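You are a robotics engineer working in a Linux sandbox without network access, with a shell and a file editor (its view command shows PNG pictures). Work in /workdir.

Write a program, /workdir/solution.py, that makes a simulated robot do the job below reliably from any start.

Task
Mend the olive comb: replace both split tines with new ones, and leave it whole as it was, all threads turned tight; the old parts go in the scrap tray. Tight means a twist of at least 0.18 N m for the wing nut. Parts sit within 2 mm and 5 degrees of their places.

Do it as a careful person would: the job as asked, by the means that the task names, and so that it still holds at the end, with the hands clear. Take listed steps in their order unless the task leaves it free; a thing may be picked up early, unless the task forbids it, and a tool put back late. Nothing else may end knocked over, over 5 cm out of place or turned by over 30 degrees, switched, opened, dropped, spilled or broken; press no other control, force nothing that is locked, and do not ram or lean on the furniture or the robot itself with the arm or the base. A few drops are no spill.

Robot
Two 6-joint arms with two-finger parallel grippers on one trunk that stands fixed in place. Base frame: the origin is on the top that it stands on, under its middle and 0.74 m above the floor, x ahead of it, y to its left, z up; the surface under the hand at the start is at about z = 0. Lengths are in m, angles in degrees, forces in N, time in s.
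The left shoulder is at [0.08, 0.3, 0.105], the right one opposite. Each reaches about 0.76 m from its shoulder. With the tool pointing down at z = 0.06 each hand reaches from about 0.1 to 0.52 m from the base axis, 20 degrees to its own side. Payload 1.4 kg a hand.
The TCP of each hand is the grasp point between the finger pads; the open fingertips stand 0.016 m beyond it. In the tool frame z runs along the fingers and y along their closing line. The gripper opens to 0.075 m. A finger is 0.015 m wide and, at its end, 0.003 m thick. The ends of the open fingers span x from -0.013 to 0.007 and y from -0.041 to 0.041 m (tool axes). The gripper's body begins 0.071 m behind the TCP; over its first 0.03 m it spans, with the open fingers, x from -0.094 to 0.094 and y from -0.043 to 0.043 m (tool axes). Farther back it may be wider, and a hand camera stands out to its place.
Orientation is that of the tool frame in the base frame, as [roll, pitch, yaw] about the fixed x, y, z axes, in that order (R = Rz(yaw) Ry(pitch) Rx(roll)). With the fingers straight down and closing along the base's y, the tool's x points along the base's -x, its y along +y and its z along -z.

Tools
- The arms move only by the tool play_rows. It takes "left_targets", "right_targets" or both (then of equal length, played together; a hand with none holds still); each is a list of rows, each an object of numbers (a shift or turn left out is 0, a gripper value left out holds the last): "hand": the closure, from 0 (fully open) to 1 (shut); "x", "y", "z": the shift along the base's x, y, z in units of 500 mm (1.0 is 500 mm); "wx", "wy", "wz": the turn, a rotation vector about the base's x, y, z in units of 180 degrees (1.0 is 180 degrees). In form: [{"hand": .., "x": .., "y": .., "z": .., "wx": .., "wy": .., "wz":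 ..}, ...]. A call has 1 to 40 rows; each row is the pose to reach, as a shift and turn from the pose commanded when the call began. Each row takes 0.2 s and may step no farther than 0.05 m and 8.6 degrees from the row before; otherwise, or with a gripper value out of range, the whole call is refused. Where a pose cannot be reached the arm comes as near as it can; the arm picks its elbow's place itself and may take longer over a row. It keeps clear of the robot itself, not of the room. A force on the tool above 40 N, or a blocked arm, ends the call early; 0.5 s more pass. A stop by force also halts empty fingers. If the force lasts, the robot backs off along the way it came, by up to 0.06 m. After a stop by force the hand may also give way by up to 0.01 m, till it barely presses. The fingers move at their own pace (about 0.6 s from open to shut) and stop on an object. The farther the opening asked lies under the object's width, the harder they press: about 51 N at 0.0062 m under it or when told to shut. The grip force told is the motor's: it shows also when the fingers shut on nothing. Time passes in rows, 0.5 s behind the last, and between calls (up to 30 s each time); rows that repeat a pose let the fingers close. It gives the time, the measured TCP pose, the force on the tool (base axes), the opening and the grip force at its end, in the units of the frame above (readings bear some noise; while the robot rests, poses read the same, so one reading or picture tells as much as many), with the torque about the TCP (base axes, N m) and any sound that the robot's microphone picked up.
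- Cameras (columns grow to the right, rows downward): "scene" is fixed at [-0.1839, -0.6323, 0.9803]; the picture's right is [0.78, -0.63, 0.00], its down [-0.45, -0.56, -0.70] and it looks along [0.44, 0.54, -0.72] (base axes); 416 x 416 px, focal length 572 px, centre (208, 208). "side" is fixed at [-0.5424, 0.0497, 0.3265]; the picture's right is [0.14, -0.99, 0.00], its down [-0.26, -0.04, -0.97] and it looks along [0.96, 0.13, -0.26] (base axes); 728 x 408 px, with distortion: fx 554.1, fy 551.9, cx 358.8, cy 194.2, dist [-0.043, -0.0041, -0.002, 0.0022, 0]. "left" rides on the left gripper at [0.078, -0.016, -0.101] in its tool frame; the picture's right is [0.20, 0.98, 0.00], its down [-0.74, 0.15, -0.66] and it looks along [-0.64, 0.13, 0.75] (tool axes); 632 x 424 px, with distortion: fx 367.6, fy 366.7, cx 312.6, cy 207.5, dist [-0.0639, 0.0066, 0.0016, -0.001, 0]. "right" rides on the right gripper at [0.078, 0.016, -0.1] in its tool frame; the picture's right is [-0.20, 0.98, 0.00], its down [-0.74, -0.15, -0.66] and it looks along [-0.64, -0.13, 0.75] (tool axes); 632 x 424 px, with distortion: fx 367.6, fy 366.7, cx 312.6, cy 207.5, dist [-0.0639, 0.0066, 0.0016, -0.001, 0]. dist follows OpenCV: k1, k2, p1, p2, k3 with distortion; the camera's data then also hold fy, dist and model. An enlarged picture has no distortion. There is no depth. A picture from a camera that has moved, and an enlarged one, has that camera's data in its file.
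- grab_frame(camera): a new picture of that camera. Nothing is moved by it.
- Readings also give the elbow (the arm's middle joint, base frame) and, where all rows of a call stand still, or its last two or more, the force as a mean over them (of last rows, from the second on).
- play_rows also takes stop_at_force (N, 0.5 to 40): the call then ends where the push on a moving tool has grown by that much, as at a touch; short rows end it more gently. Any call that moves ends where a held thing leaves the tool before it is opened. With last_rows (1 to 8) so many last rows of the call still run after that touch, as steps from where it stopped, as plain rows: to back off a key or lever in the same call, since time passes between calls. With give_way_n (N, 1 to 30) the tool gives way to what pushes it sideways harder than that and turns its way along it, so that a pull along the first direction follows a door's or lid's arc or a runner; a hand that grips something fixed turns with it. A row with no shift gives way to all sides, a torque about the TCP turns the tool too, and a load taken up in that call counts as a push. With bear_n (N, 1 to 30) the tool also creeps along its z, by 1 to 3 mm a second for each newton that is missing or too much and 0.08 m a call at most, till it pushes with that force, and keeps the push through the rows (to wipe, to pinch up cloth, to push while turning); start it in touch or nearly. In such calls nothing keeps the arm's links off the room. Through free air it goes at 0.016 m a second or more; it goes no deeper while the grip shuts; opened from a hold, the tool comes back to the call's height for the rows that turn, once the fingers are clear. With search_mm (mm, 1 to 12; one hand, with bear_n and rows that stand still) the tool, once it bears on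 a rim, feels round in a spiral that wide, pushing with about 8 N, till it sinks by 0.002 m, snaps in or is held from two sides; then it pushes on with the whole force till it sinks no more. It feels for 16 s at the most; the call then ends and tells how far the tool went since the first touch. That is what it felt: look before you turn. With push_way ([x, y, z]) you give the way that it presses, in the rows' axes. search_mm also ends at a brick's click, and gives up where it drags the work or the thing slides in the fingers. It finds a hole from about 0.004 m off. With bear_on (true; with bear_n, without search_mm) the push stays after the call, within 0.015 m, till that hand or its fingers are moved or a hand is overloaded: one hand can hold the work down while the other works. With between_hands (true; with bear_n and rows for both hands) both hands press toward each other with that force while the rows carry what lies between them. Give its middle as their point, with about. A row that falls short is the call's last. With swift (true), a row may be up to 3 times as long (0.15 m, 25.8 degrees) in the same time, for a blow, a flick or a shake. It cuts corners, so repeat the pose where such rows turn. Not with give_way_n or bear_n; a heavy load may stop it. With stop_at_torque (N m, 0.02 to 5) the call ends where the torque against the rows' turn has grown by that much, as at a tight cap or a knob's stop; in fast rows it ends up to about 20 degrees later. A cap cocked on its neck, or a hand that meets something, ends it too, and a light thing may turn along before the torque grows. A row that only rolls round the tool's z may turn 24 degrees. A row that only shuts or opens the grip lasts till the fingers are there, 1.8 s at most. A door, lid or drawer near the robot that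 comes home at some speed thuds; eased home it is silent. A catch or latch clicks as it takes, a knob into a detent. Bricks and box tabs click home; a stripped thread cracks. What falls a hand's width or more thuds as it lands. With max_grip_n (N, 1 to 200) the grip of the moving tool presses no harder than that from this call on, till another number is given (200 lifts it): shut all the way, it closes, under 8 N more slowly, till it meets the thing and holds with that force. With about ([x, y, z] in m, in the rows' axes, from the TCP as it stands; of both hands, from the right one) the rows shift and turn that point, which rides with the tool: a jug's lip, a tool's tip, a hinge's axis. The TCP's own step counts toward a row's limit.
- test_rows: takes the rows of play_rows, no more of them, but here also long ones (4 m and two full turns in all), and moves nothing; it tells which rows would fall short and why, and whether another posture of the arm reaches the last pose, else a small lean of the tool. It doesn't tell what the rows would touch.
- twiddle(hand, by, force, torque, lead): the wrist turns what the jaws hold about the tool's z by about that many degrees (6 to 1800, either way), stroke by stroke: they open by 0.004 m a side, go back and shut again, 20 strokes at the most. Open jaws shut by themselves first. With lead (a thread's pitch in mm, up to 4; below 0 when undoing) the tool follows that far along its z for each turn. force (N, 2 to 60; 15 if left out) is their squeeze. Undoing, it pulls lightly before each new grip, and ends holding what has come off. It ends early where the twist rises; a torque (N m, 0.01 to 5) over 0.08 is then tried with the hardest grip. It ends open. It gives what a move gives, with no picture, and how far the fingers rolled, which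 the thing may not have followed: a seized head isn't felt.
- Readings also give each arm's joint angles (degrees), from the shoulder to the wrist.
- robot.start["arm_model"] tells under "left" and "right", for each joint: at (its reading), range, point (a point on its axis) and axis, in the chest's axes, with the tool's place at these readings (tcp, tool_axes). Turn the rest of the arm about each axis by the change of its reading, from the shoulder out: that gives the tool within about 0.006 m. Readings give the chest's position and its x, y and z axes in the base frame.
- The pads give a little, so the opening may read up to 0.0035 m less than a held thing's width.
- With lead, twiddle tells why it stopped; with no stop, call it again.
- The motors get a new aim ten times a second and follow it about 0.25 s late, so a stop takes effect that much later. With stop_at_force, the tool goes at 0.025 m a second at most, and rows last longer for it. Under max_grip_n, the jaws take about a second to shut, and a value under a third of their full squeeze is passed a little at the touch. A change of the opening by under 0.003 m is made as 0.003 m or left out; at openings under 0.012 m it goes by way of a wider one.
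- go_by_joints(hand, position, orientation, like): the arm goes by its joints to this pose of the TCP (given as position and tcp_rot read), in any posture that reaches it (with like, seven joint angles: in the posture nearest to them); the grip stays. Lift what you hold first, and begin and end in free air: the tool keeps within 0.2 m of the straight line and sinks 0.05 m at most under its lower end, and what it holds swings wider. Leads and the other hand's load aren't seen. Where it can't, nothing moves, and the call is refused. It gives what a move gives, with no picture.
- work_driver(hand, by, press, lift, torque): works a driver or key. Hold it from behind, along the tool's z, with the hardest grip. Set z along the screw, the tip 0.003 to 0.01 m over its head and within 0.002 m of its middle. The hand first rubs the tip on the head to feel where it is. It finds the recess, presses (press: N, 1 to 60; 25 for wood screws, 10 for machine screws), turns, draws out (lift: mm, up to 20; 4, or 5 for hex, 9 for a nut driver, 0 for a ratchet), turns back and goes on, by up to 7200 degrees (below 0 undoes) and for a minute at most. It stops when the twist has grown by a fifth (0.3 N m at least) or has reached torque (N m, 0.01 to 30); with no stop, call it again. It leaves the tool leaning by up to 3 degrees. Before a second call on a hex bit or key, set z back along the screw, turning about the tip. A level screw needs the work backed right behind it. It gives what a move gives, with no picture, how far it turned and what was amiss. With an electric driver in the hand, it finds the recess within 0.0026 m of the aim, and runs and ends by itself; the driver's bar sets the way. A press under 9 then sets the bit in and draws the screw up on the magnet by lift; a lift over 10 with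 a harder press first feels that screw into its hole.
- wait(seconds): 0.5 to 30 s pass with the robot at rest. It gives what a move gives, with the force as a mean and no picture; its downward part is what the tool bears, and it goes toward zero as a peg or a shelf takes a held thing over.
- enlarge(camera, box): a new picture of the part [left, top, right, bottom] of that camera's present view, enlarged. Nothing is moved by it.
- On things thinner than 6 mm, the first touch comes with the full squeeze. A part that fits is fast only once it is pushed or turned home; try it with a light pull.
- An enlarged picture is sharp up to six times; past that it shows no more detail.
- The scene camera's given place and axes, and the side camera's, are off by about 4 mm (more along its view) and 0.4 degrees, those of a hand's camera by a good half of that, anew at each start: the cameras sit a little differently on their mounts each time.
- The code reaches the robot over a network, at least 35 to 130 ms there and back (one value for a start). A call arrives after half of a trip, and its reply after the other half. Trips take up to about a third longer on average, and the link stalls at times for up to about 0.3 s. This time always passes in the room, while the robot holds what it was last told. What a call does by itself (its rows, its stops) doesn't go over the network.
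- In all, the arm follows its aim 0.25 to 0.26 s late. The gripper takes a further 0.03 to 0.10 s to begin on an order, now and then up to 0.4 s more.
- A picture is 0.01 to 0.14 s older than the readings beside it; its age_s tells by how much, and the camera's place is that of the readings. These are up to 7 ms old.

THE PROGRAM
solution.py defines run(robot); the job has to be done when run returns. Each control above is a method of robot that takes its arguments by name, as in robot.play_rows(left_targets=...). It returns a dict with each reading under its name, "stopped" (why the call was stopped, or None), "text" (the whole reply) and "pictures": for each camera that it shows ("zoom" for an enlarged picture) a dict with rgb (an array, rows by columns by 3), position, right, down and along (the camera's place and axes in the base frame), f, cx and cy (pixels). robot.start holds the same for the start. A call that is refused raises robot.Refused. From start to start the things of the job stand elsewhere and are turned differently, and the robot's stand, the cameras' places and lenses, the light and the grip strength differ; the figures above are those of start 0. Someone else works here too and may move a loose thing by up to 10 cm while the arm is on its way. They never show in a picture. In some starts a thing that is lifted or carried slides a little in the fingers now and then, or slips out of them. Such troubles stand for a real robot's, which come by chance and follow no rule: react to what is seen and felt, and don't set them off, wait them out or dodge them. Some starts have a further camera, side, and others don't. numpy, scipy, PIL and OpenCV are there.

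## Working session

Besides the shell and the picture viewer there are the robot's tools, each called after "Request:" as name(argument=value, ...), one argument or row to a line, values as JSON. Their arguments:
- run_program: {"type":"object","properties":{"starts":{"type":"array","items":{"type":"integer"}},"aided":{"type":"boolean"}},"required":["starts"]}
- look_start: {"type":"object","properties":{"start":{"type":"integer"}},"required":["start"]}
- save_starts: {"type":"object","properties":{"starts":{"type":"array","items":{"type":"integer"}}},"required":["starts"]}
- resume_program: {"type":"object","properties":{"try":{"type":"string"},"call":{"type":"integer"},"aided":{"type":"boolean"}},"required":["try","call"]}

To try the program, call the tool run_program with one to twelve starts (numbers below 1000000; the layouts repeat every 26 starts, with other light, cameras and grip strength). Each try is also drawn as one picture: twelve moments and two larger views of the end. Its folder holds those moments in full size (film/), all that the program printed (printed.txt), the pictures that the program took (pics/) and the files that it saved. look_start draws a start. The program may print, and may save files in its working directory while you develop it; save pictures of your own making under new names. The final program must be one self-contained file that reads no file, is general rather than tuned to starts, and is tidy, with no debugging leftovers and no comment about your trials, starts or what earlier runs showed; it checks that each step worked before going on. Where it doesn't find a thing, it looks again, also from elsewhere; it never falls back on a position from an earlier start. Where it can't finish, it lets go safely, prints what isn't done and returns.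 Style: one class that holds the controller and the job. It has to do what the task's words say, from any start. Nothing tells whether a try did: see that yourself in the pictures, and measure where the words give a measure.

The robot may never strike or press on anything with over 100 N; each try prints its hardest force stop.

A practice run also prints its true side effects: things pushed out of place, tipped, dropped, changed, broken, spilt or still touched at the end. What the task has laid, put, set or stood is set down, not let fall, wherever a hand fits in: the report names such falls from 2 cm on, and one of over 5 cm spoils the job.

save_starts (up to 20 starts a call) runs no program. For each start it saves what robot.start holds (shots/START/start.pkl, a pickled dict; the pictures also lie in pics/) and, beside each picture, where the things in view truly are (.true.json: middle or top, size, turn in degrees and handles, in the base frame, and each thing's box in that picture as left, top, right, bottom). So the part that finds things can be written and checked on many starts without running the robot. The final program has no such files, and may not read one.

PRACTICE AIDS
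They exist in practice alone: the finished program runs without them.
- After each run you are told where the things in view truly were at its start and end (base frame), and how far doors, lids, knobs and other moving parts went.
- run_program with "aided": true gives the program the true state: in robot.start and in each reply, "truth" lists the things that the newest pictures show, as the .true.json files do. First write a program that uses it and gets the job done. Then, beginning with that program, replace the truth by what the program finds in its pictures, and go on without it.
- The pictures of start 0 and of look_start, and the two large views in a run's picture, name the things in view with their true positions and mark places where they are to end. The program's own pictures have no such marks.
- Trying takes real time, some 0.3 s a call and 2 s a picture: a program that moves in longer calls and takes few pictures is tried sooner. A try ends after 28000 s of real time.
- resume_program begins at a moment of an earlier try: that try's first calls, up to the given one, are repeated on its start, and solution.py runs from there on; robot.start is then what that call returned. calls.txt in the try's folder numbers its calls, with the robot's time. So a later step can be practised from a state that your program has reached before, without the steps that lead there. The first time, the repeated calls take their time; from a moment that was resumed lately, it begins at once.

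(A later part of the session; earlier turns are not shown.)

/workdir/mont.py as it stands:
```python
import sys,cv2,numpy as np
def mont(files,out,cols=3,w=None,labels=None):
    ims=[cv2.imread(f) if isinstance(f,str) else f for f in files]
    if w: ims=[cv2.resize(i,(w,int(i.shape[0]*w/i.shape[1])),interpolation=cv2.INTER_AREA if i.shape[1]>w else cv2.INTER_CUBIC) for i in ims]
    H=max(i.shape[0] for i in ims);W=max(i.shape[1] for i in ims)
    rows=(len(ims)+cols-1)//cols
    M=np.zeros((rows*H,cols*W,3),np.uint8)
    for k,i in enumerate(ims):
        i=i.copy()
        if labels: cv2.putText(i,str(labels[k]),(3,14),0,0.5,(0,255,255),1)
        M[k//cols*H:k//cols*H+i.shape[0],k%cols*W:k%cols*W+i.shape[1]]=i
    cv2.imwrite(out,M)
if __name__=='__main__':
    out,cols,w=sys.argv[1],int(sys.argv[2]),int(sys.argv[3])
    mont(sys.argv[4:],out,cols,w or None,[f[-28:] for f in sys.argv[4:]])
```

View /workdir/v/a.png

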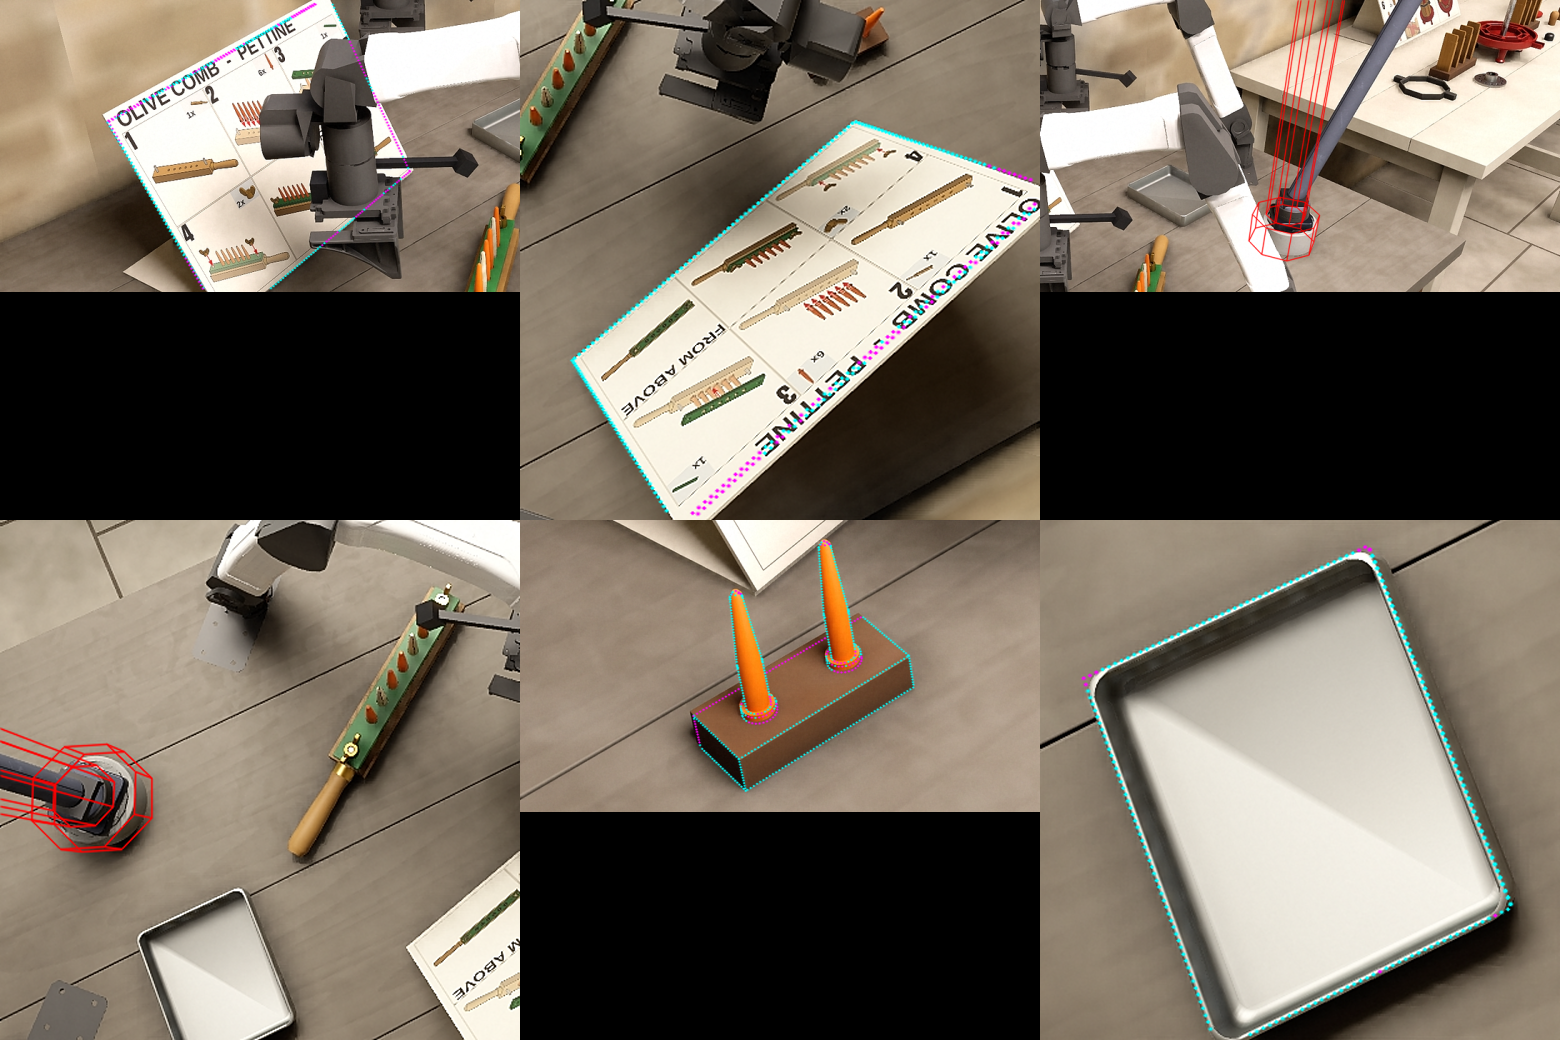

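```bash
cd /workdir && ls && wc -l src/* && cat src/a_geom.py
```

```text
an1.py
an2.py
calib.py
dev
fp.pkl
lay.py
meas.pkl
meas.py
mk.sh
mont.py
nu.py
pics
runs
shots
solution.py
src
start0
t.py
t2.py
use.py
v
vl.py
  207 src/a_geom.py
  139 src/b_shapes.py
  222 src/c_vision.py
  568 total
"""Mend the olive comb: nuts off, keeper bar off, swap the split tines, bar on, nuts tight.

Lengths are in millimetres and angles in degrees; poses are 4 x 4 matrices, and most helpers
take whole arrays of them. Things are found by matching solid models to the pictures, and every
motion is planned against those models.
"""
from types import SimpleNamespace as Record

import cv2
import numpy as np
from numpy.linalg import inv, norm
from scipy.optimize import least_squares
from scipy.spatial import Delaunay
from scipy.spatial.transform import Rotation

# ---------------------------------------------------------------------------------- geometry

RAD = np.pi / 180
EYE = np.eye(4)


def move(x=0.0, y=0.0, z=0.0):
    shift = np.stack(np.broadcast_arrays(x, y, z), -1)
    pose = np.tile(EYE, shift.shape[:-1] + (1, 1))
    pose[..., :3, 3] = shift
    return pose


def spin(axis, angle):
    i, j = {"x": (1, 2), "y": (2, 0), "z": (0, 1)}[axis]
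    pose = np.tile(EYE, np.shape(angle) + (1, 1))
    pose[..., i, i] = pose[..., j, j] = np.cos(np.radians(angle))
    pose[..., j, i] = np.sin(np.radians(angle))
    pose[..., i, j] = -pose[..., j, i]
    return pose


def planar(x, y, yaw):
    return move(x, y) @ spin("z", yaw)


def from_vector(vector):
    """The pose with this shift and rotation vector."""
    vector = np.asarray(vector, float)
    pose = move(*vector[..., :3].T)
    pose[..., :3, :3] = Rotation.from_rotvec(vector[..., 3:] * RAD).as_matrix()
    return pose


def to_vector(pose):
    turn = Rotation.from_matrix(pose[..., :3, :3]).as_rotvec() / RAD
    return np.concatenate([pose[..., :3, 3], turn], -1)


def difference(start, end):
    """Shift and rotation vector, in base axes, from one pose to another."""
    vector = to_vector(end @ inv(start))
    vector[..., :3] = end[..., :3, 3] - start[..., :3, 3]
    return vector


def line(start, end, step=20.0, turn=7.0):
    """Poses along the straight way to end, at most so far apart."""
    way = difference(start, end)
    count = int(np.ceil(max(norm(way[:3]) / step, norm(way[3:]) / turn, 1)))
    parts = from_vector(np.arange(1, count + 1)[:, None] / count * way)
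    parts[:, :3, :3] = parts[:, :3, :3] @ start[:3, :3]
    parts[:, :3, 3] += start[:3, 3]
    return parts


def apply(pose, points):
    """Points (rows) taken through one pose or through each of many."""
    points = np.asarray(points, float)
    shift = pose[..., :3, 3] if points.ndim == 1 else pose[..., None, :3, 3]
    return points @ np.swapaxes(pose[..., :3, :3], -1, -2) + shift


def wrap(angle, period=360):
    return (angle + period / 2) % period - period / 2


def yaw_of(pose):
    return np.arctan2(pose[..., 1, 0], pose[..., 0, 0]) / RAD


def lean_of(pose):
    return np.arccos(np.clip(pose[..., 2, 2], -1, 1)) / RAD


def flatten(pose):
    return planar(pose[0, 3], pose[1, 3], yaw_of(pose))


def grid(*axes):
    """Every combination of the values given, as one flat array for each."""
    return [values.ravel().astype(float) for values in np.meshgrid(*axes, indexing="ij")]


def spread(shift, turn, frame=EYE):
    """Covariance of a small motion with these deviations along and about a frame's axes."""
    axes = frame[:3, :3]
    lever = np.cross(np.eye(3), frame[:3, 3]) @ axes * RAD
    carry = np.block([[axes, lever], [np.zeros((3, 3)), axes]])
    deviation = np.r_[np.broadcast_to(shift, 3), np.broadcast_to(turn, 3)]
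    return carry @ np.diag(deviation ** 2.0) @ carry.T


# -------------------------------------------------------------------------------------- arms

SIDES = {"left": 1, "right": -1}
LOWEST = np.array([-146, -86, 8, -86.5, -84, -116])
HIGHEST = np.array([146, 115, 172, 86.5, 84, 116])
UPPER_ARM, FOREARM, FOREARM_BEND = 264, np.hypot(245, 60), np.arctan2(60, 245)
WRIST_TO_TOOL = move(166.3, 0, -44) @ spin("y", 90)
DOWNWARD = spin("x", 180)
WIDEST = 75
LAG = 0.3  # a joint comes to rest so far short of its command


def link_frames(hand, joints):
    """Frames of the six links and of the tool."""
    q = np.moveaxis(np.asarray(joints, float), -1, 0)
    steps = [move(20) @ spin("y", q[1]), move(z=UPPER_ARM) @ spin("y", q[2] - 90),
             move(245, 0, 60) @ spin("y", q[3]), move(74) @ spin("z", q[4]), spin("x", q[5]),
             WRIST_TO_TOOL]
    frames = [move(60, 300 * SIDES[hand], 105) @ spin("z", q[0])]
    for step in steps:
        frames.append(frames[-1] @ step)
    return frames


def tool_pose(hand, joints):
    return link_frames(hand, joints)[-1]


def joints_for(hand, poses):
    """Joint angles for tool poses; the elbow is straight where a pose is too far."""
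    wrist = poses @ inv(WRIST_TO_TOOL)
    x, y, z = np.moveaxis(wrist[..., :3, 3] - [60, 300 * SIDES[hand], 105], -1, 0)
    swing = np.arctan2(y, x) / RAD
    axes = spin("z", -swing) @ wrist
    pitch = np.arctan2(-axes[..., 2, 0], axes[..., 0, 0])
    out, up = np.hypot(x, y) - 20 - 74 * np.cos(pitch), z + 74 * np.sin(pitch)
    cosine = (out ** 2 + up ** 2 - UPPER_ARM ** 2 - FOREARM ** 2) / (2 * UPPER_ARM * FOREARM)
    bend = np.arccos(np.clip(cosine, -1, 1))
    shoulder = np.arctan2(out, up) - np.arctan2(FOREARM * np.sin(bend),
                                                UPPER_ARM + FOREARM * np.cos(bend))
    elbow = bend + FOREARM_BEND
    return np.stack([swing, shoulder / RAD, elbow / RAD,
                     wrap((pitch - shoulder - elbow) / RAD + 90),
                     np.arcsin(np.clip(axes[..., 1, 0], -1, 1)) / RAD,
                     np.arctan2(-axes[..., 1, 2], axes[..., 1, 1]) / RAD], -1)


def joint_room(joints):
    """Degrees left to the nearest joint limit or to a stretched elbow."""
    room = np.minimum(joints - LOWEST, HIGHEST - joints).min(-1)
    return np.minimum(room, joints[..., 2] - 28)


def joint_distance(a, b):
    """Rough length of the hand's way between two postures."""
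    return norm((a - b) * [6, 6, 5, 3.5, 3, 1.5], axis=-1)


def joint_line(a, b, step):
    count = int(joint_distance(a, b) / step) + 1
    return a + np.arange(1, count + 1)[:, None] / count * (b - a)


def beads(start, end, radius, count):
    return np.c_[np.linspace(start, end, count), np.full(count, radius)]


# Spheres (x, y, z, radius) that cover each link, in its own frame.
LINK_SPHERES = [
    beads((0, 0, -70), (20, 0, 0), 48, 3),
    beads((0, 0, 45), (0, 0, 220), 37, 6),
    np.vstack([[(0, 0, 0, 50), (20, 0, 55, 50)], beads((70, 0, 60), (205, 0, 60), 36, 5)]),
    np.array([(0, 0, 0, 45), (45, 0, 35, 38)]),
    np.array([(0, 0, 60, 45), (0, 0, 0, 38)]),
    beads((26, 0, 0), (60, 0, 0), 37, 2),
]
# Sections of a finger in the tool frame: z, back x, front x, inner and outer distance from the pad.
FINGER_SECTIONS = np.array([
    (-45.7, -53.2, 6.9, 2.8, 21.6), (-13.3, -30.3, 7.0, 0.9, 8.0), (-3.3, -21.1, 6.6, 0.25, 6.2),
    (13.7, -5.6, 6.6, 0.0, 3.2), (15.3, -3.4, 6.7, 0.0, 2.6)])


def hand_spheres(hand, opening):
    """Points on the fingers and spheres on their slides, the palm and the camera."""
    finger = []
    for z in np.linspace(-45.7, 15.3, 15):
        back, front, inner, outer = (np.interp(z, FINGER_SECTIONS[:, 0], FINGER_SECTIONS[:, k])
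                                     for k in range(1, 5))
        finger += [(x, outer, z, 0) for x in np.linspace(back, front, int(front - back) // 8 + 2)]
        finger += [(x, y, z, 0) for x in (back, front) for y in (inner, (inner + outer) / 2)]
    finger += [(x, y, -58 if x < -62 else -53, 6) for x in range(-88, 3, 10) for y in (8, 20)]
    finger = np.array(finger) + [0, opening / 2, 0, 0]
    palm = np.stack(grid(np.linspace(-82, -4, 6), np.linspace(-33, 33, 5), [-79], [12]), -1)
    side = -SIDES[hand]
    camera = np.vstack([beads((0, 8 * side, -122), (66, 16 * side, -122), 9, 6),
                        [(88, 18 * side, -112, 21)]])
    return np.vstack([finger, finger * [1, -1, 1, 1], palm, camera])
```

```bash
cd /workdir && cat src/b_shapes.py && cat src/c_vision.py
```

```text
# ------------------------------------------------------------------------------------ shapes

TABLE, WOOD, GREEN, ORANGE, WHITE, BRASS, STEEL, HOLE, BROWN, FINGER, HIDDEN = range(11)
# Each material's log(red / green) and log(blue / green), less those of the table.
TINTS = np.array([(0, 0), (0.17, -0.36), (-0.75, -0.35), (0.62, -1.2), (-0.05, -0.02),
                  (0.15, -0.85), (-0.1, 0.12), (0, 0), (0.32, -0.2), (-0.03, 0.08), (0, 0)])

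TINE_PLACES = (-60, -36, -12, 12, 36, 60)  # along the comb, from the middle of its head
STUD_PLACES = (-105, 105)
SPARE_PLACES = (-25, 25)
TINE_SEAT, BAR_SEAT, NUT_SEAT, STUD_TOP = 12, 30, 42, 51  # heights over the table
SPARE_SEAT, TRAY_FLOOR = 8, 4
PEG, TINE_LENGTH, PITCH = 14, 92, 1.25


def loft(lower, upper, material):
    """The convex solid between two like polygons, as face planes and edges."""
    lower, upper = np.asarray(lower, float), np.asarray(upper, float)
    n = len(lower)
    i, j = np.arange(n), (np.arange(n) + 1) % n
    corners = np.vstack([lower, upper])
    middle = corners.mean(0)
    caps = [np.cross(end[n // 3] - end[0], end[-(n // 3)] - end[0]) for end in (lower, upper)]
    normals = np.vstack([np.cross(upper[j] - lower, upper - lower[j]), *caps])
    on_face = np.vstack([(lower + upper + lower[j] + upper[j]) / 4, lower[0], upper[0]])
    normals *= (np.sign(((on_face - middle) * normals).sum(1)) / norm(normals, axis=1))[:, None]
    return Record(normals=normals, levels=(normals * on_face).sum(1), material=material,
                  starts=np.vstack([corners, lower]), ends=np.vstack([lower[j], upper[j], upper]),
                  faces=(np.r_[i, i, i], np.r_[i * 0 + n, i * 0 + n + 1, (i - 1) % n]),
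                  middle=middle, radius=norm(corners - middle, axis=1).max())


def rectangle(x0, x1, y0, y1, z):
    return np.array([(x0, y0, z), (x1, y0, z), (x1, y1, z), (x0, y1, z)], float)


def cuboid(half_x, half_y, z0, z1, material):
    return loft(*(rectangle(-half_x, half_x, -half_y, half_y, z) for z in (z0, z1)), material)


def lathe(profile, material, pose=EYE):
    """Solids of revolution about a pose's z, from pairs of radius and height."""
    angles = np.arange(32) * np.pi / 16
    rings = [apply(pose, np.c_[1.003 * r * np.cos(angles), 1.003 * r * np.sin(angles),
                               np.full(32, z)]) for r, z in profile]
    return [loft(rings[k], rings[k + 1], material) for k in range(len(rings) - 1)
            if profile[k + 1][1] > profile[k][1]]


def holes(radius, top, places):
    return [lathe([(radius, top - 1), (radius, top + 0.02)], HOLE, move(x))[0] for x in places]


def finger_solids(opening):
    solids = []
    for side in (-1, 1):
        cuts = [rectangle(back, front, side * (opening / 2 + inner), side * (opening / 2 + outer), z)
                for z, back, front, inner, outer in FINGER_SECTIONS]
        solids += [loft(a, b, FINGER) for a, b in zip(cuts, cuts[1:])]
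    return solids


def hand_cover(opening):
    """Solids a little larger than what a hand's camera sees of its own gripper."""
    solids = [loft(*(rectangle(-100, 14, -65, 65, z) for z in (-100, -60)), HIDDEN)]
    for side in (-1, 1):
        inner, pad = side * (opening / 2 - 1), side * opening / 2
        solids.append(loft(rectangle(-8, 8, inner, pad + 4.5 * side, 17),
                           rectangle(-85, 9, inner, pad + 26 * side, -62), HIDDEN))
    return solids


def make_shapes():
    """For each kind of thing: solids to see it by, and rounded boxes to keep clear of.

    A rounded box is a row of its middle, its half sizes and the radius that swells it.
    """
    along = move(z=13.3) @ spin("y", 90)
    body = [cuboid(122, 24, 0, 26, WOOD), *holes(4.3, 26, TINE_PLACES),
            *lathe([(12.3, 122), (12.3, 135)], BRASS, along),
            *lathe([(10.5, 135), (10.5, 147), (12, 175), (12, 230), (8, 238)], WOOD, along)]
    for x in STUD_PLACES:
        body += lathe([(4, 26), (4, 50), (3.3, STUD_TOP)], STEEL, move(x))
    bar = [cuboid(119.9, 16.9, 0.1, 11.7, GREEN), *holes(6.8, 11.7, TINE_PLACES),
           *holes(4.6, 11.7, STUD_PLACES)]
    tine = [(3, 0), (4, 2), (4, PEG), (8.5, PEG), (8.5, 18), (6, 18), (6, 46.6), (2.83, 89.4),
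            (1.55, 91.9)]
    tine_boxes = [(0, 0, 27, 0, 0, 21, 6), (0, 0, 16, 6.5, 6.5, 0, 2), (0, 0, 56, 0, 0, 10, 5.2),
                  (0, 0, 73, 0, 0, 8, 4), (0, 0, 85, 0, 0, 4, 3)]
    wing = np.array([(6, 0), (19.5, 13.2), (19.7, 17), (19, 21.2), (12.7, 21.9), (6, 9.9)])
    nut = lathe([(8.7, 0), (7.5, 12.1)], BRASS) + holes(4.25, 12.1, [0])
    nut += [loft(*(np.c_[side * wing[:, 0], np.full(6, y), wing[:, 1]] for y in (-2.4, 2.4)), BRASS)
            for side in (-1, 1)]
    rim = [(0, side * 78, 14, 64, 1, 13, 1) for side in (-1, 1)]
    rim += [(side * 63, 0, 14, 1, 79, 13, 1) for side in (-1, 1)]
    board = loft(rectangle(-210, 210, -96, -93, 1), rectangle(-210, 210, 38, 41, 264), WHITE)
    steps = [(0, -88 + 0.51 * z, z, 200, 0, 0, 14) for z in range(10, 265, 14)]
    table = {
        "body": (body, [(0, 0, 13, 122, 24, 13, 0), (174, 0, 13, 52, 0, 0, 12.5)]
                 + [(x, 0, 36, 0, 0, 11, 4) for x in STUD_PLACES]),
        "bar": (bar, [(0, 0, 6, 120, 17, 6, 0)]),
        "tine": (lathe(tine, ORANGE), tine_boxes),
        "split": (lathe(tine, WHITE), tine_boxes),
        "nut": (nut, [(0, 0, 6, 3, 3, 0.5, 5.5), (0, 0, 15, 17.5, 0, 4.5, 2.4)]),
        "block": ([cuboid(50, 20, 0, 22, BROWN), *holes(4.3, 22, SPARE_PLACES)],
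                  [(0, 0, 11, 50, 20, 11, 0)]),
        "tray": ([cuboid(64.5, 79.5, 27, 28, STEEL)], rim + [(0, 0, 2, 64, 79, 2, 0)]),
        "leaflet": ([board], steps + [(0, 20, 60, 210, 77, 60, 0), (0, 60, 130, 210, 37, 130, 0)]),
    }
    return {kind: Record(solids=solids, boxes=np.array(boxes, float))
            for kind, (solids, boxes) in table.items()}


SHAPES = make_shapes()
POLE_BOXES = np.array([(0, 0, 30, 0, 0, 15, 62), (0, 0, 450, 0, 0, 400, 36)], float)


def box_spheres(boxes):
    """Spheres that fill rounded boxes."""
    spheres = []
    for box in boxes:
        axes = [np.linspace(mid - half, mid + half, int(np.ceil(half / 5)) + 1)
                for mid, half in zip(box[:3], box[3:6])]
        spheres.append(np.stack(grid(*axes, [box[6]]), -1))
    return np.vstack(spheres)


def box_clearance(points, radii, boxes, far=40):
    """For each set of spheres, its least distance from any of the boxes, up to far."""
    extent = boxes[:, 3:6] + boxes[:, 6:]
    low, high = (boxes[:, :3] - extent).min(0), (boxes[:, :3] + extent).max(0)
    near = np.nonzero(np.maximum(low - points, points - high).max(-1) - radii < far)
    beyond = np.abs(points[near][:, None] - boxes[:, :3]) - boxes[:, 3:6]
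    gaps = norm(np.maximum(beyond, 0), axis=2) + np.minimum(beyond.max(2), 0) - boxes[:, 6]
    least = np.full(len(points), float(far))
    np.minimum.at(least, near[0], gaps.min(1) - radii[near[1]])
    return least


# ------------------------------------------------------------------------------------ vision
# A "part" is a list of solids with its pose; a model is a list of parts in the model's frame.


def make_view(picture, pose, white=None):
    """An undistorted picture with its colour features; pose is that of its camera."""
    rgb, focal = picture["rgb"], picture["f"]
    centre = np.array([picture["cx"], picture["cy"]]) - 0.5
    if "dist" in picture:
        lens, plain = (np.array([(focal, 0, centre[0]), (0, fy, centre[1]), (0, 0, 1)])
                       for fy in (picture["fy"], focal))
        rgb = cv2.undistort(rgb, lens, np.array(picture["dist"], float), None, plain)
    image = rgb.astype(np.float32)
    smooth = cv2.GaussianBlur(image, (0, 0), 0.7)
    logs = np.log(smooth + 12)
    features = np.dstack([logs[..., 0] - logs[..., 1], logs[..., 2] - logs[..., 1],
                          np.log(smooth.mean(2) + 25)])
    sample = features[::4, ::4].reshape(-1, 3)
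    sample = sample[(sample[:, 2] > 4.3) & (np.abs(sample[:, :2] - [0.1, -0.1]).max(1) < 0.3)]
    if white is None or len(sample) > features[::4, ::4, 0].size / 3:
        white = np.median(sample[:, :2], 0) if len(sample) else np.zeros(2, np.float32)
    features[..., :2] -= white
    return Record(image=image, features=features, white=white, focal=focal, centre=centre,
                  pose=pose, size=np.array(rgb.shape[1::-1]), maps={})


def project(view, points):
    """Pixels of points given in the camera's frame."""
    return points[..., :2] / np.maximum(points[..., 2:], 1) * view.focal + view.centre


def rays_of(view, pixels):
    rays = np.concatenate([(pixels - view.centre) / view.focal, np.ones((len(pixels), 1))], 1)
    return rays / norm(rays, axis=1, keepdims=True)


def sample_at(image, pixels):
    pixels = pixels.astype(np.float32)
    return cv2.remap(image, pixels[..., 0], pixels[..., 1], cv2.INTER_LINEAR,
                     borderMode=cv2.BORDER_REPLICATE)


def cast(parts, rays):
    """Range, material and normal of what each ray from the camera meets first."""
    reach, normal = np.full(len(rays), np.inf), np.zeros((len(rays), 3))
    material = np.zeros(len(rays), int)
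    for solids, pose in parts:
        eye, local = inv(pose)[:3, 3], rays @ pose[:3, :3]
        for solid in solids:
            to_middle = solid.middle - eye
            near = np.flatnonzero((local @ to_middle) ** 2
                                  > to_middle @ to_middle - solid.radius ** 2)
            if len(near):
                slope = local[near] @ solid.normals.T + 1e-12
                crossing = (solid.levels - solid.normals @ eye) / slope
                entries = np.where(slope < 0, crossing, -np.inf)
                entry, leave = entries.max(1), np.where(slope > 0, crossing, np.inf).min(1)
                hit = (entry > 0) & (entry < leave) & (entry < reach[near])
                reach[near[hit]], material[near[hit]] = entry[hit], solid.material
                normal[near[hit]] = solid.normals[entries[hit].argmax(1)] @ pose[:3, :3].T
    return reach, material, normal


def outline(view, model, pose, others=(), gap=5, side=2.0, margin=4):
    """Points on the model's visible edges, with the materials on either side of each."""
    points, tangents, owners = [], [], []
    for solids, place in model:
        eye = inv(pose @ place)[:3, 3]
        for solid in solids:
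            facing, (f, g) = solid.normals @ eye > solid.levels, solid.faces
            sharp = (solid.normals[f] * solid.normals[g]).sum(1) < 0.75
            shown = (facing[f] != facing[g]) | (facing[f] & sharp)
            starts, spans = solid.starts[shown], (solid.ends - solid.starts)[shown]
            scale = view.focal / max(norm(solid.middle - eye), 50)
            ends = np.r_[0, np.cumsum(norm(spans, axis=1))]
            marks = np.arange(gap / 2, ends[-1] * scale, gap) / scale
            edge = np.searchsorted(ends, marks) - 1
            units = spans[edge] / norm(spans[edge], axis=1, keepdims=True)
            points.append(apply(place, starts[edge] + (marks - ends[edge])[:, None] * units))
            tangents.append(units @ place[:3, :3].T)
            owners.append(np.full(len(edge), solid.material))
    points, tangents, owners = np.vstack(points), np.vstack(tangents), np.concatenate(owners)
    seen = apply(pose, points)
    pixels = project(view, seen)
    run = project(view, seen + 0.1 * tangents @ pose[:3, :3].T) - pixels
    length = norm(run, axis=1)
    keep = ((seen[:, 2] > 20) & (pixels > margin).all(1) & (pixels < view.size - margin).all(1)
            & (length * seen[:, 2] > 0.03 * view.focal))
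    points, seen, pixels, owners = points[keep], seen[keep], pixels[keep], owners[keep]
    normals = run[keep, ::-1] * [1, -1] / length[keep, None]
    parts = [(solids, pose @ place) for solids, place in model] + list(others)
    probes = np.vstack([pixels - side * normals, pixels + side * normals, pixels])
    reach, material, facing = (np.split(v, 3) for v in cast(parts, rays_of(view, probes)))
    before, after = material[:2]
    keep = ((reach[2] > norm(seen, axis=1) - 1) & (before != HIDDEN) & (after != HIDDEN)
            & ((before != after) | ((facing[0] * facing[1]).sum(1) < 0.6))
            & ((before == owners) | (after == owners)))
    if (owners == FINGER).all():
        keep &= before != after
    return Record(points=points[keep], pixels=pixels[keep], normals=normals[keep],
                  before=before[keep], after=after[keep])


def edge_slopes(view, pose, edges):
    """How far each edge point moves across its edge for a small motion of the model."""
    seen = apply(pose, edges.points)
    inward = -(edges.normals * seen[:, :2]).sum(1) / seen[:, 2]
    slopes = np.c_[edges.normals, inward] * view.focal / seen[:, 2:] @ pose[:3, :3]
    return np.c_[slopes, np.cross(edges.points, slopes) * RAD]


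def edge_candidates(view, edges, reach):
    """Offsets and merits of the four best steps in the picture across each edge point."""
    step = max(0.5, reach / 16)
    offsets, width = np.arange(-reach, reach + 1e-6, step), max(1.0, step * 1.2)
    across = edges.normals[:, None]

    def strip(image, where):
        pixels = edges.pixels[:, None] + where[..., None] * across
        return sum(sample_at(image, pixels + k * across[..., ::-1] * [1, -1])
                   for k in (-1.2, 0, 1.2)) / 3

    change, wide = (strip(view.features, offsets + w) - strip(view.features, offsets - w)
                    for w in (width, width + 1.2))
    wanted = TINTS[edges.after] - TINTS[edges.before]
    size = norm(wanted, axis=1)
    tinted = ((size > 0.2) & (edges.before != HOLE) & (edges.after != HOLE))[:, None]
    agreement = (wide[..., :2] * wanted[:, None]).sum(2) / np.maximum(size, 0.2)[:, None] ** 2
    brighter = np.isin(edges.before, (HOLE, FINGER)) * 1.0 - np.isin(edges.after, (HOLE, FINGER))
    gate = np.where(tinted, np.clip(3 * agreement, 0.03, 1),
                    np.where(brighter[:, None] * change[..., 2] < 0, 0.05, 0.5))
    strength = norm(change * [0.7, 0.7, 1], axis=2)
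    peak = np.zeros_like(strength, bool)
    peak[:, 1:-1] = (strength[:, 1:-1] > strength[:, :-2]) & (strength[:, 1:-1] >= strength[:, 2:])
    merit = peak * gate * strength ** 2 / (strength ** 2 + 0.0064) * np.minimum(0.6 + strength, 1)
    best = np.argsort(-merit, 1)[:, :4]
    # An edge lies where the plain picture is half-way between its two sides.
    around = np.linspace(-2, 2, 9) * width
    profile = strip(view.image, (offsets[best][..., None] + around).reshape(len(best), -1))
    rise = np.diff(profile.reshape(len(best), 4, 9, 3), axis=2)
    weight = np.maximum((rise * rise[:, :, 2:6].sum(2, keepdims=True)).sum(3), 0) ** 2 + 1e-9
    centred = (weight * (around[1:] + around[:-1]) / 2).sum(2) / weight.sum(2)
    return offsets[best] + centred, np.take_along_axis(merit, best, 1)


def fit(sights, prior, cov, start=None, reaches=(14, 7, 3)):
    """Pull a model onto the edges in pictures; sights are (view, model, others).

    Poses are in the camera's frame. Gives the pose, its covariance and the share of edges met.
    """
    pose, stiffness = prior if start is None else start, inv(cov)
    for reach in reaches:
        found = []
        for view, model, others in sights:
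            edges = outline(view, model, pose, others, side=np.clip(reach / 4, 1.5, 3))
            if len(edges.points) >= 12:
                found.append((*edge_candidates(view, edges, reach), edge_slopes(view, pose, edges)))
                view.edges = edges  # DEV
        if not found:
            return Record(pose=pose, cov=cov, quality=0.0, count=0)
        offsets, merits, slopes = (np.vstack(column) for column in zip(*found))
        motion, moved = np.zeros(6), to_vector(inv(prior) @ pose)
        for blur in (*np.geomspace(reach * 0.6, max(0.6, reach * 0.12), 10), 0.9):
            misses = offsets - (slopes @ motion)[:, None]
            pulls = merits * np.exp(-0.5 * (misses / blur) ** 2)
            miss = (pulls * misses).sum(1) / (pulls.sum(1) + 1e-9)
            trust = pulls.sum(1) / (pulls.sum(1) + 0.15)
            weighted = slopes.T * trust / (3 * blur) ** 2
            normal = weighted @ slopes + stiffness
            motion += np.linalg.solve(normal, weighted @ miss - stiffness @ (motion + moved))
        pose = pose @ from_vector(motion)
    if len(sights) == 1:  # DEV
        view.marks = getattr(view, "marks", []) + [(edges.pixels + edges.normals * (slopes @ motion)[:, None], trust)]  # DEV
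    return Record(pose=pose, cov=inv(normal), quality=trust.mean(), count=len(trust))


def colour_maps(view, blur):
    """For each material, how much every pixel looks like it."""
    if blur not in view.maps:
        tint, light = view.features[..., :2], view.features[..., 2]
        size = norm(tint, axis=2) + 1e-6
        maps = np.zeros((len(TINTS),) + light.shape, np.float32)
        for material, width, least, most in ((WOOD, 0.3, 0.4, 2.3), (GREEN, 0.65, 0.15, 9),
                                             (ORANGE, 0.22, 0.4, 9), (BRASS, 0.4, 0.3, 9),
                                             (BROWN, 0.35, 0.4, 2.3)):
            full = norm(TINTS[material])
            angle = np.arccos(np.clip(tint @ TINTS[material] / full / size, -1, 1))
            maps[material] = (np.exp(-0.5 * (angle / width) ** 2)
                              * np.clip((size / full - least) / 0.25, 0, 1)
                              * np.clip((most - size / full) / 0.6, 0, 1))
        maps[WHITE] = (np.clip((light - np.percentile(light, 35) - 0.2) / 0.2, 0, 1)
                       * np.clip((0.3 - size) / 0.15, 0, 1))
        view.maps[blur] = np.array([cv2.GaussianBlur(m, (0, 0), blur) for m in maps])
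    return view.maps[blur]


def search(sight, prior, cov, rng):
    """A coarse pose near the prior, by trying many against the picture's colours."""
    view, model, others = sight
    motion, scatter, stiffness = np.zeros(6), cov, inv(cov)
    for blur, count in ((6, 3000), (4, 900), (2, 900), (2, 500)):
        pose = prior @ from_vector(motion)
        edges = outline(view, model, pose, others, gap=9, margin=-60 if blur == 6 else 0)
        keep = np.flatnonzero(edges.before != edges.after)
        if len(keep) < 8:
            break
        keep = keep[::len(keep) // 150 + 1]
        maps = colour_maps(view, blur)
        tries = np.vstack([motion, rng.multivariate_normal(motion, scatter, count)])
        pixels = project(view, apply(prior @ from_vector(tries), edges.points[keep]))
        score = -0.01 * len(keep) ** 0.5 * (tries @ stiffness * tries).sum(1)
        for sign in (-1, 1):
            at = np.rint(pixels + sign * 5 * edges.normals[keep]).astype(int)
            inside = ((at >= 0) & (at < view.size)).all(2)
            x, y = np.moveaxis(np.clip(at, 0, view.size - 1), -1, 0)
            contrast = maps[edges.after[keep], y, x] - maps[edges.before[keep], y, x]
            score += sign * (inside * contrast).sum(1)
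        best = tries[np.argsort(-score)[:12]]
        motion, scatter = best[0], np.cov(best.T) * 0.25 + scatter * 0.06
    return prior @ from_vector(motion)
```

```bash
cd /workdir && cat nu.py
```

```text
import pickle,json,time,sys
exec(''.join(open('/workdir/src/%s.py'%f).read() for f in('a_geom','b_shapes','c_vision')))
from mont import mont
np.set_printoptions(precision=2,suppress=True,linewidth=200)
def camera_pose(p):
    u,_,v=np.linalg.svd(np.array([p['right'],p['down'],p['along']]).T); T=move(*np.array(p['position'])*1000); T[:3,:3]=u@v; return T
def paint(view,scale=1):
    im=cv2.resize(np.clip(view.image[...,::-1],0,255).astype(np.uint8),None,fx=scale,fy=scale)
    for P,w in getattr(view,'marks',[]):
        for p,t in zip(((P+.5)*scale-.5)*16,w): cv2.circle(im,(int(p[0]),int(p[1])),14,(255,255,0) if t>.4 else (255,0,255),-1,cv2.LINE_AA,4)
    return im
def wire(im,view,solids,T,col=(0,0,255),scale=1):
    for s in solids:
        for a,b in zip(s.starts,s.ends): cv2.line(im,*[tuple((project(view,apply(inv(view.pose)@T,p))*scale).astype(int).tolist()) for p in(a,b)],col,1,cv2.LINE_AA)
def truth(s):
    t=json.load(open(f'/workdir/shots/{s}/pics/000_scene.true.json'))['things']; o={}
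    P=lambda x:planar(x['centre'][0]*1000,x['centre'][1]*1000,x['yaw'])
    for x in t:
        if 'centre' in x:
            k={'keeper bar':'body','scrap tray':'tray','leaflet':'leaflet'}.get(x['name'])
            if k: o[k]=P(x)
    o['block']=flatten(np.mean([P(x) for x in t if x['name']=='tine' and abs(x['centre'][2]-.054)<.002],0)); return o
```

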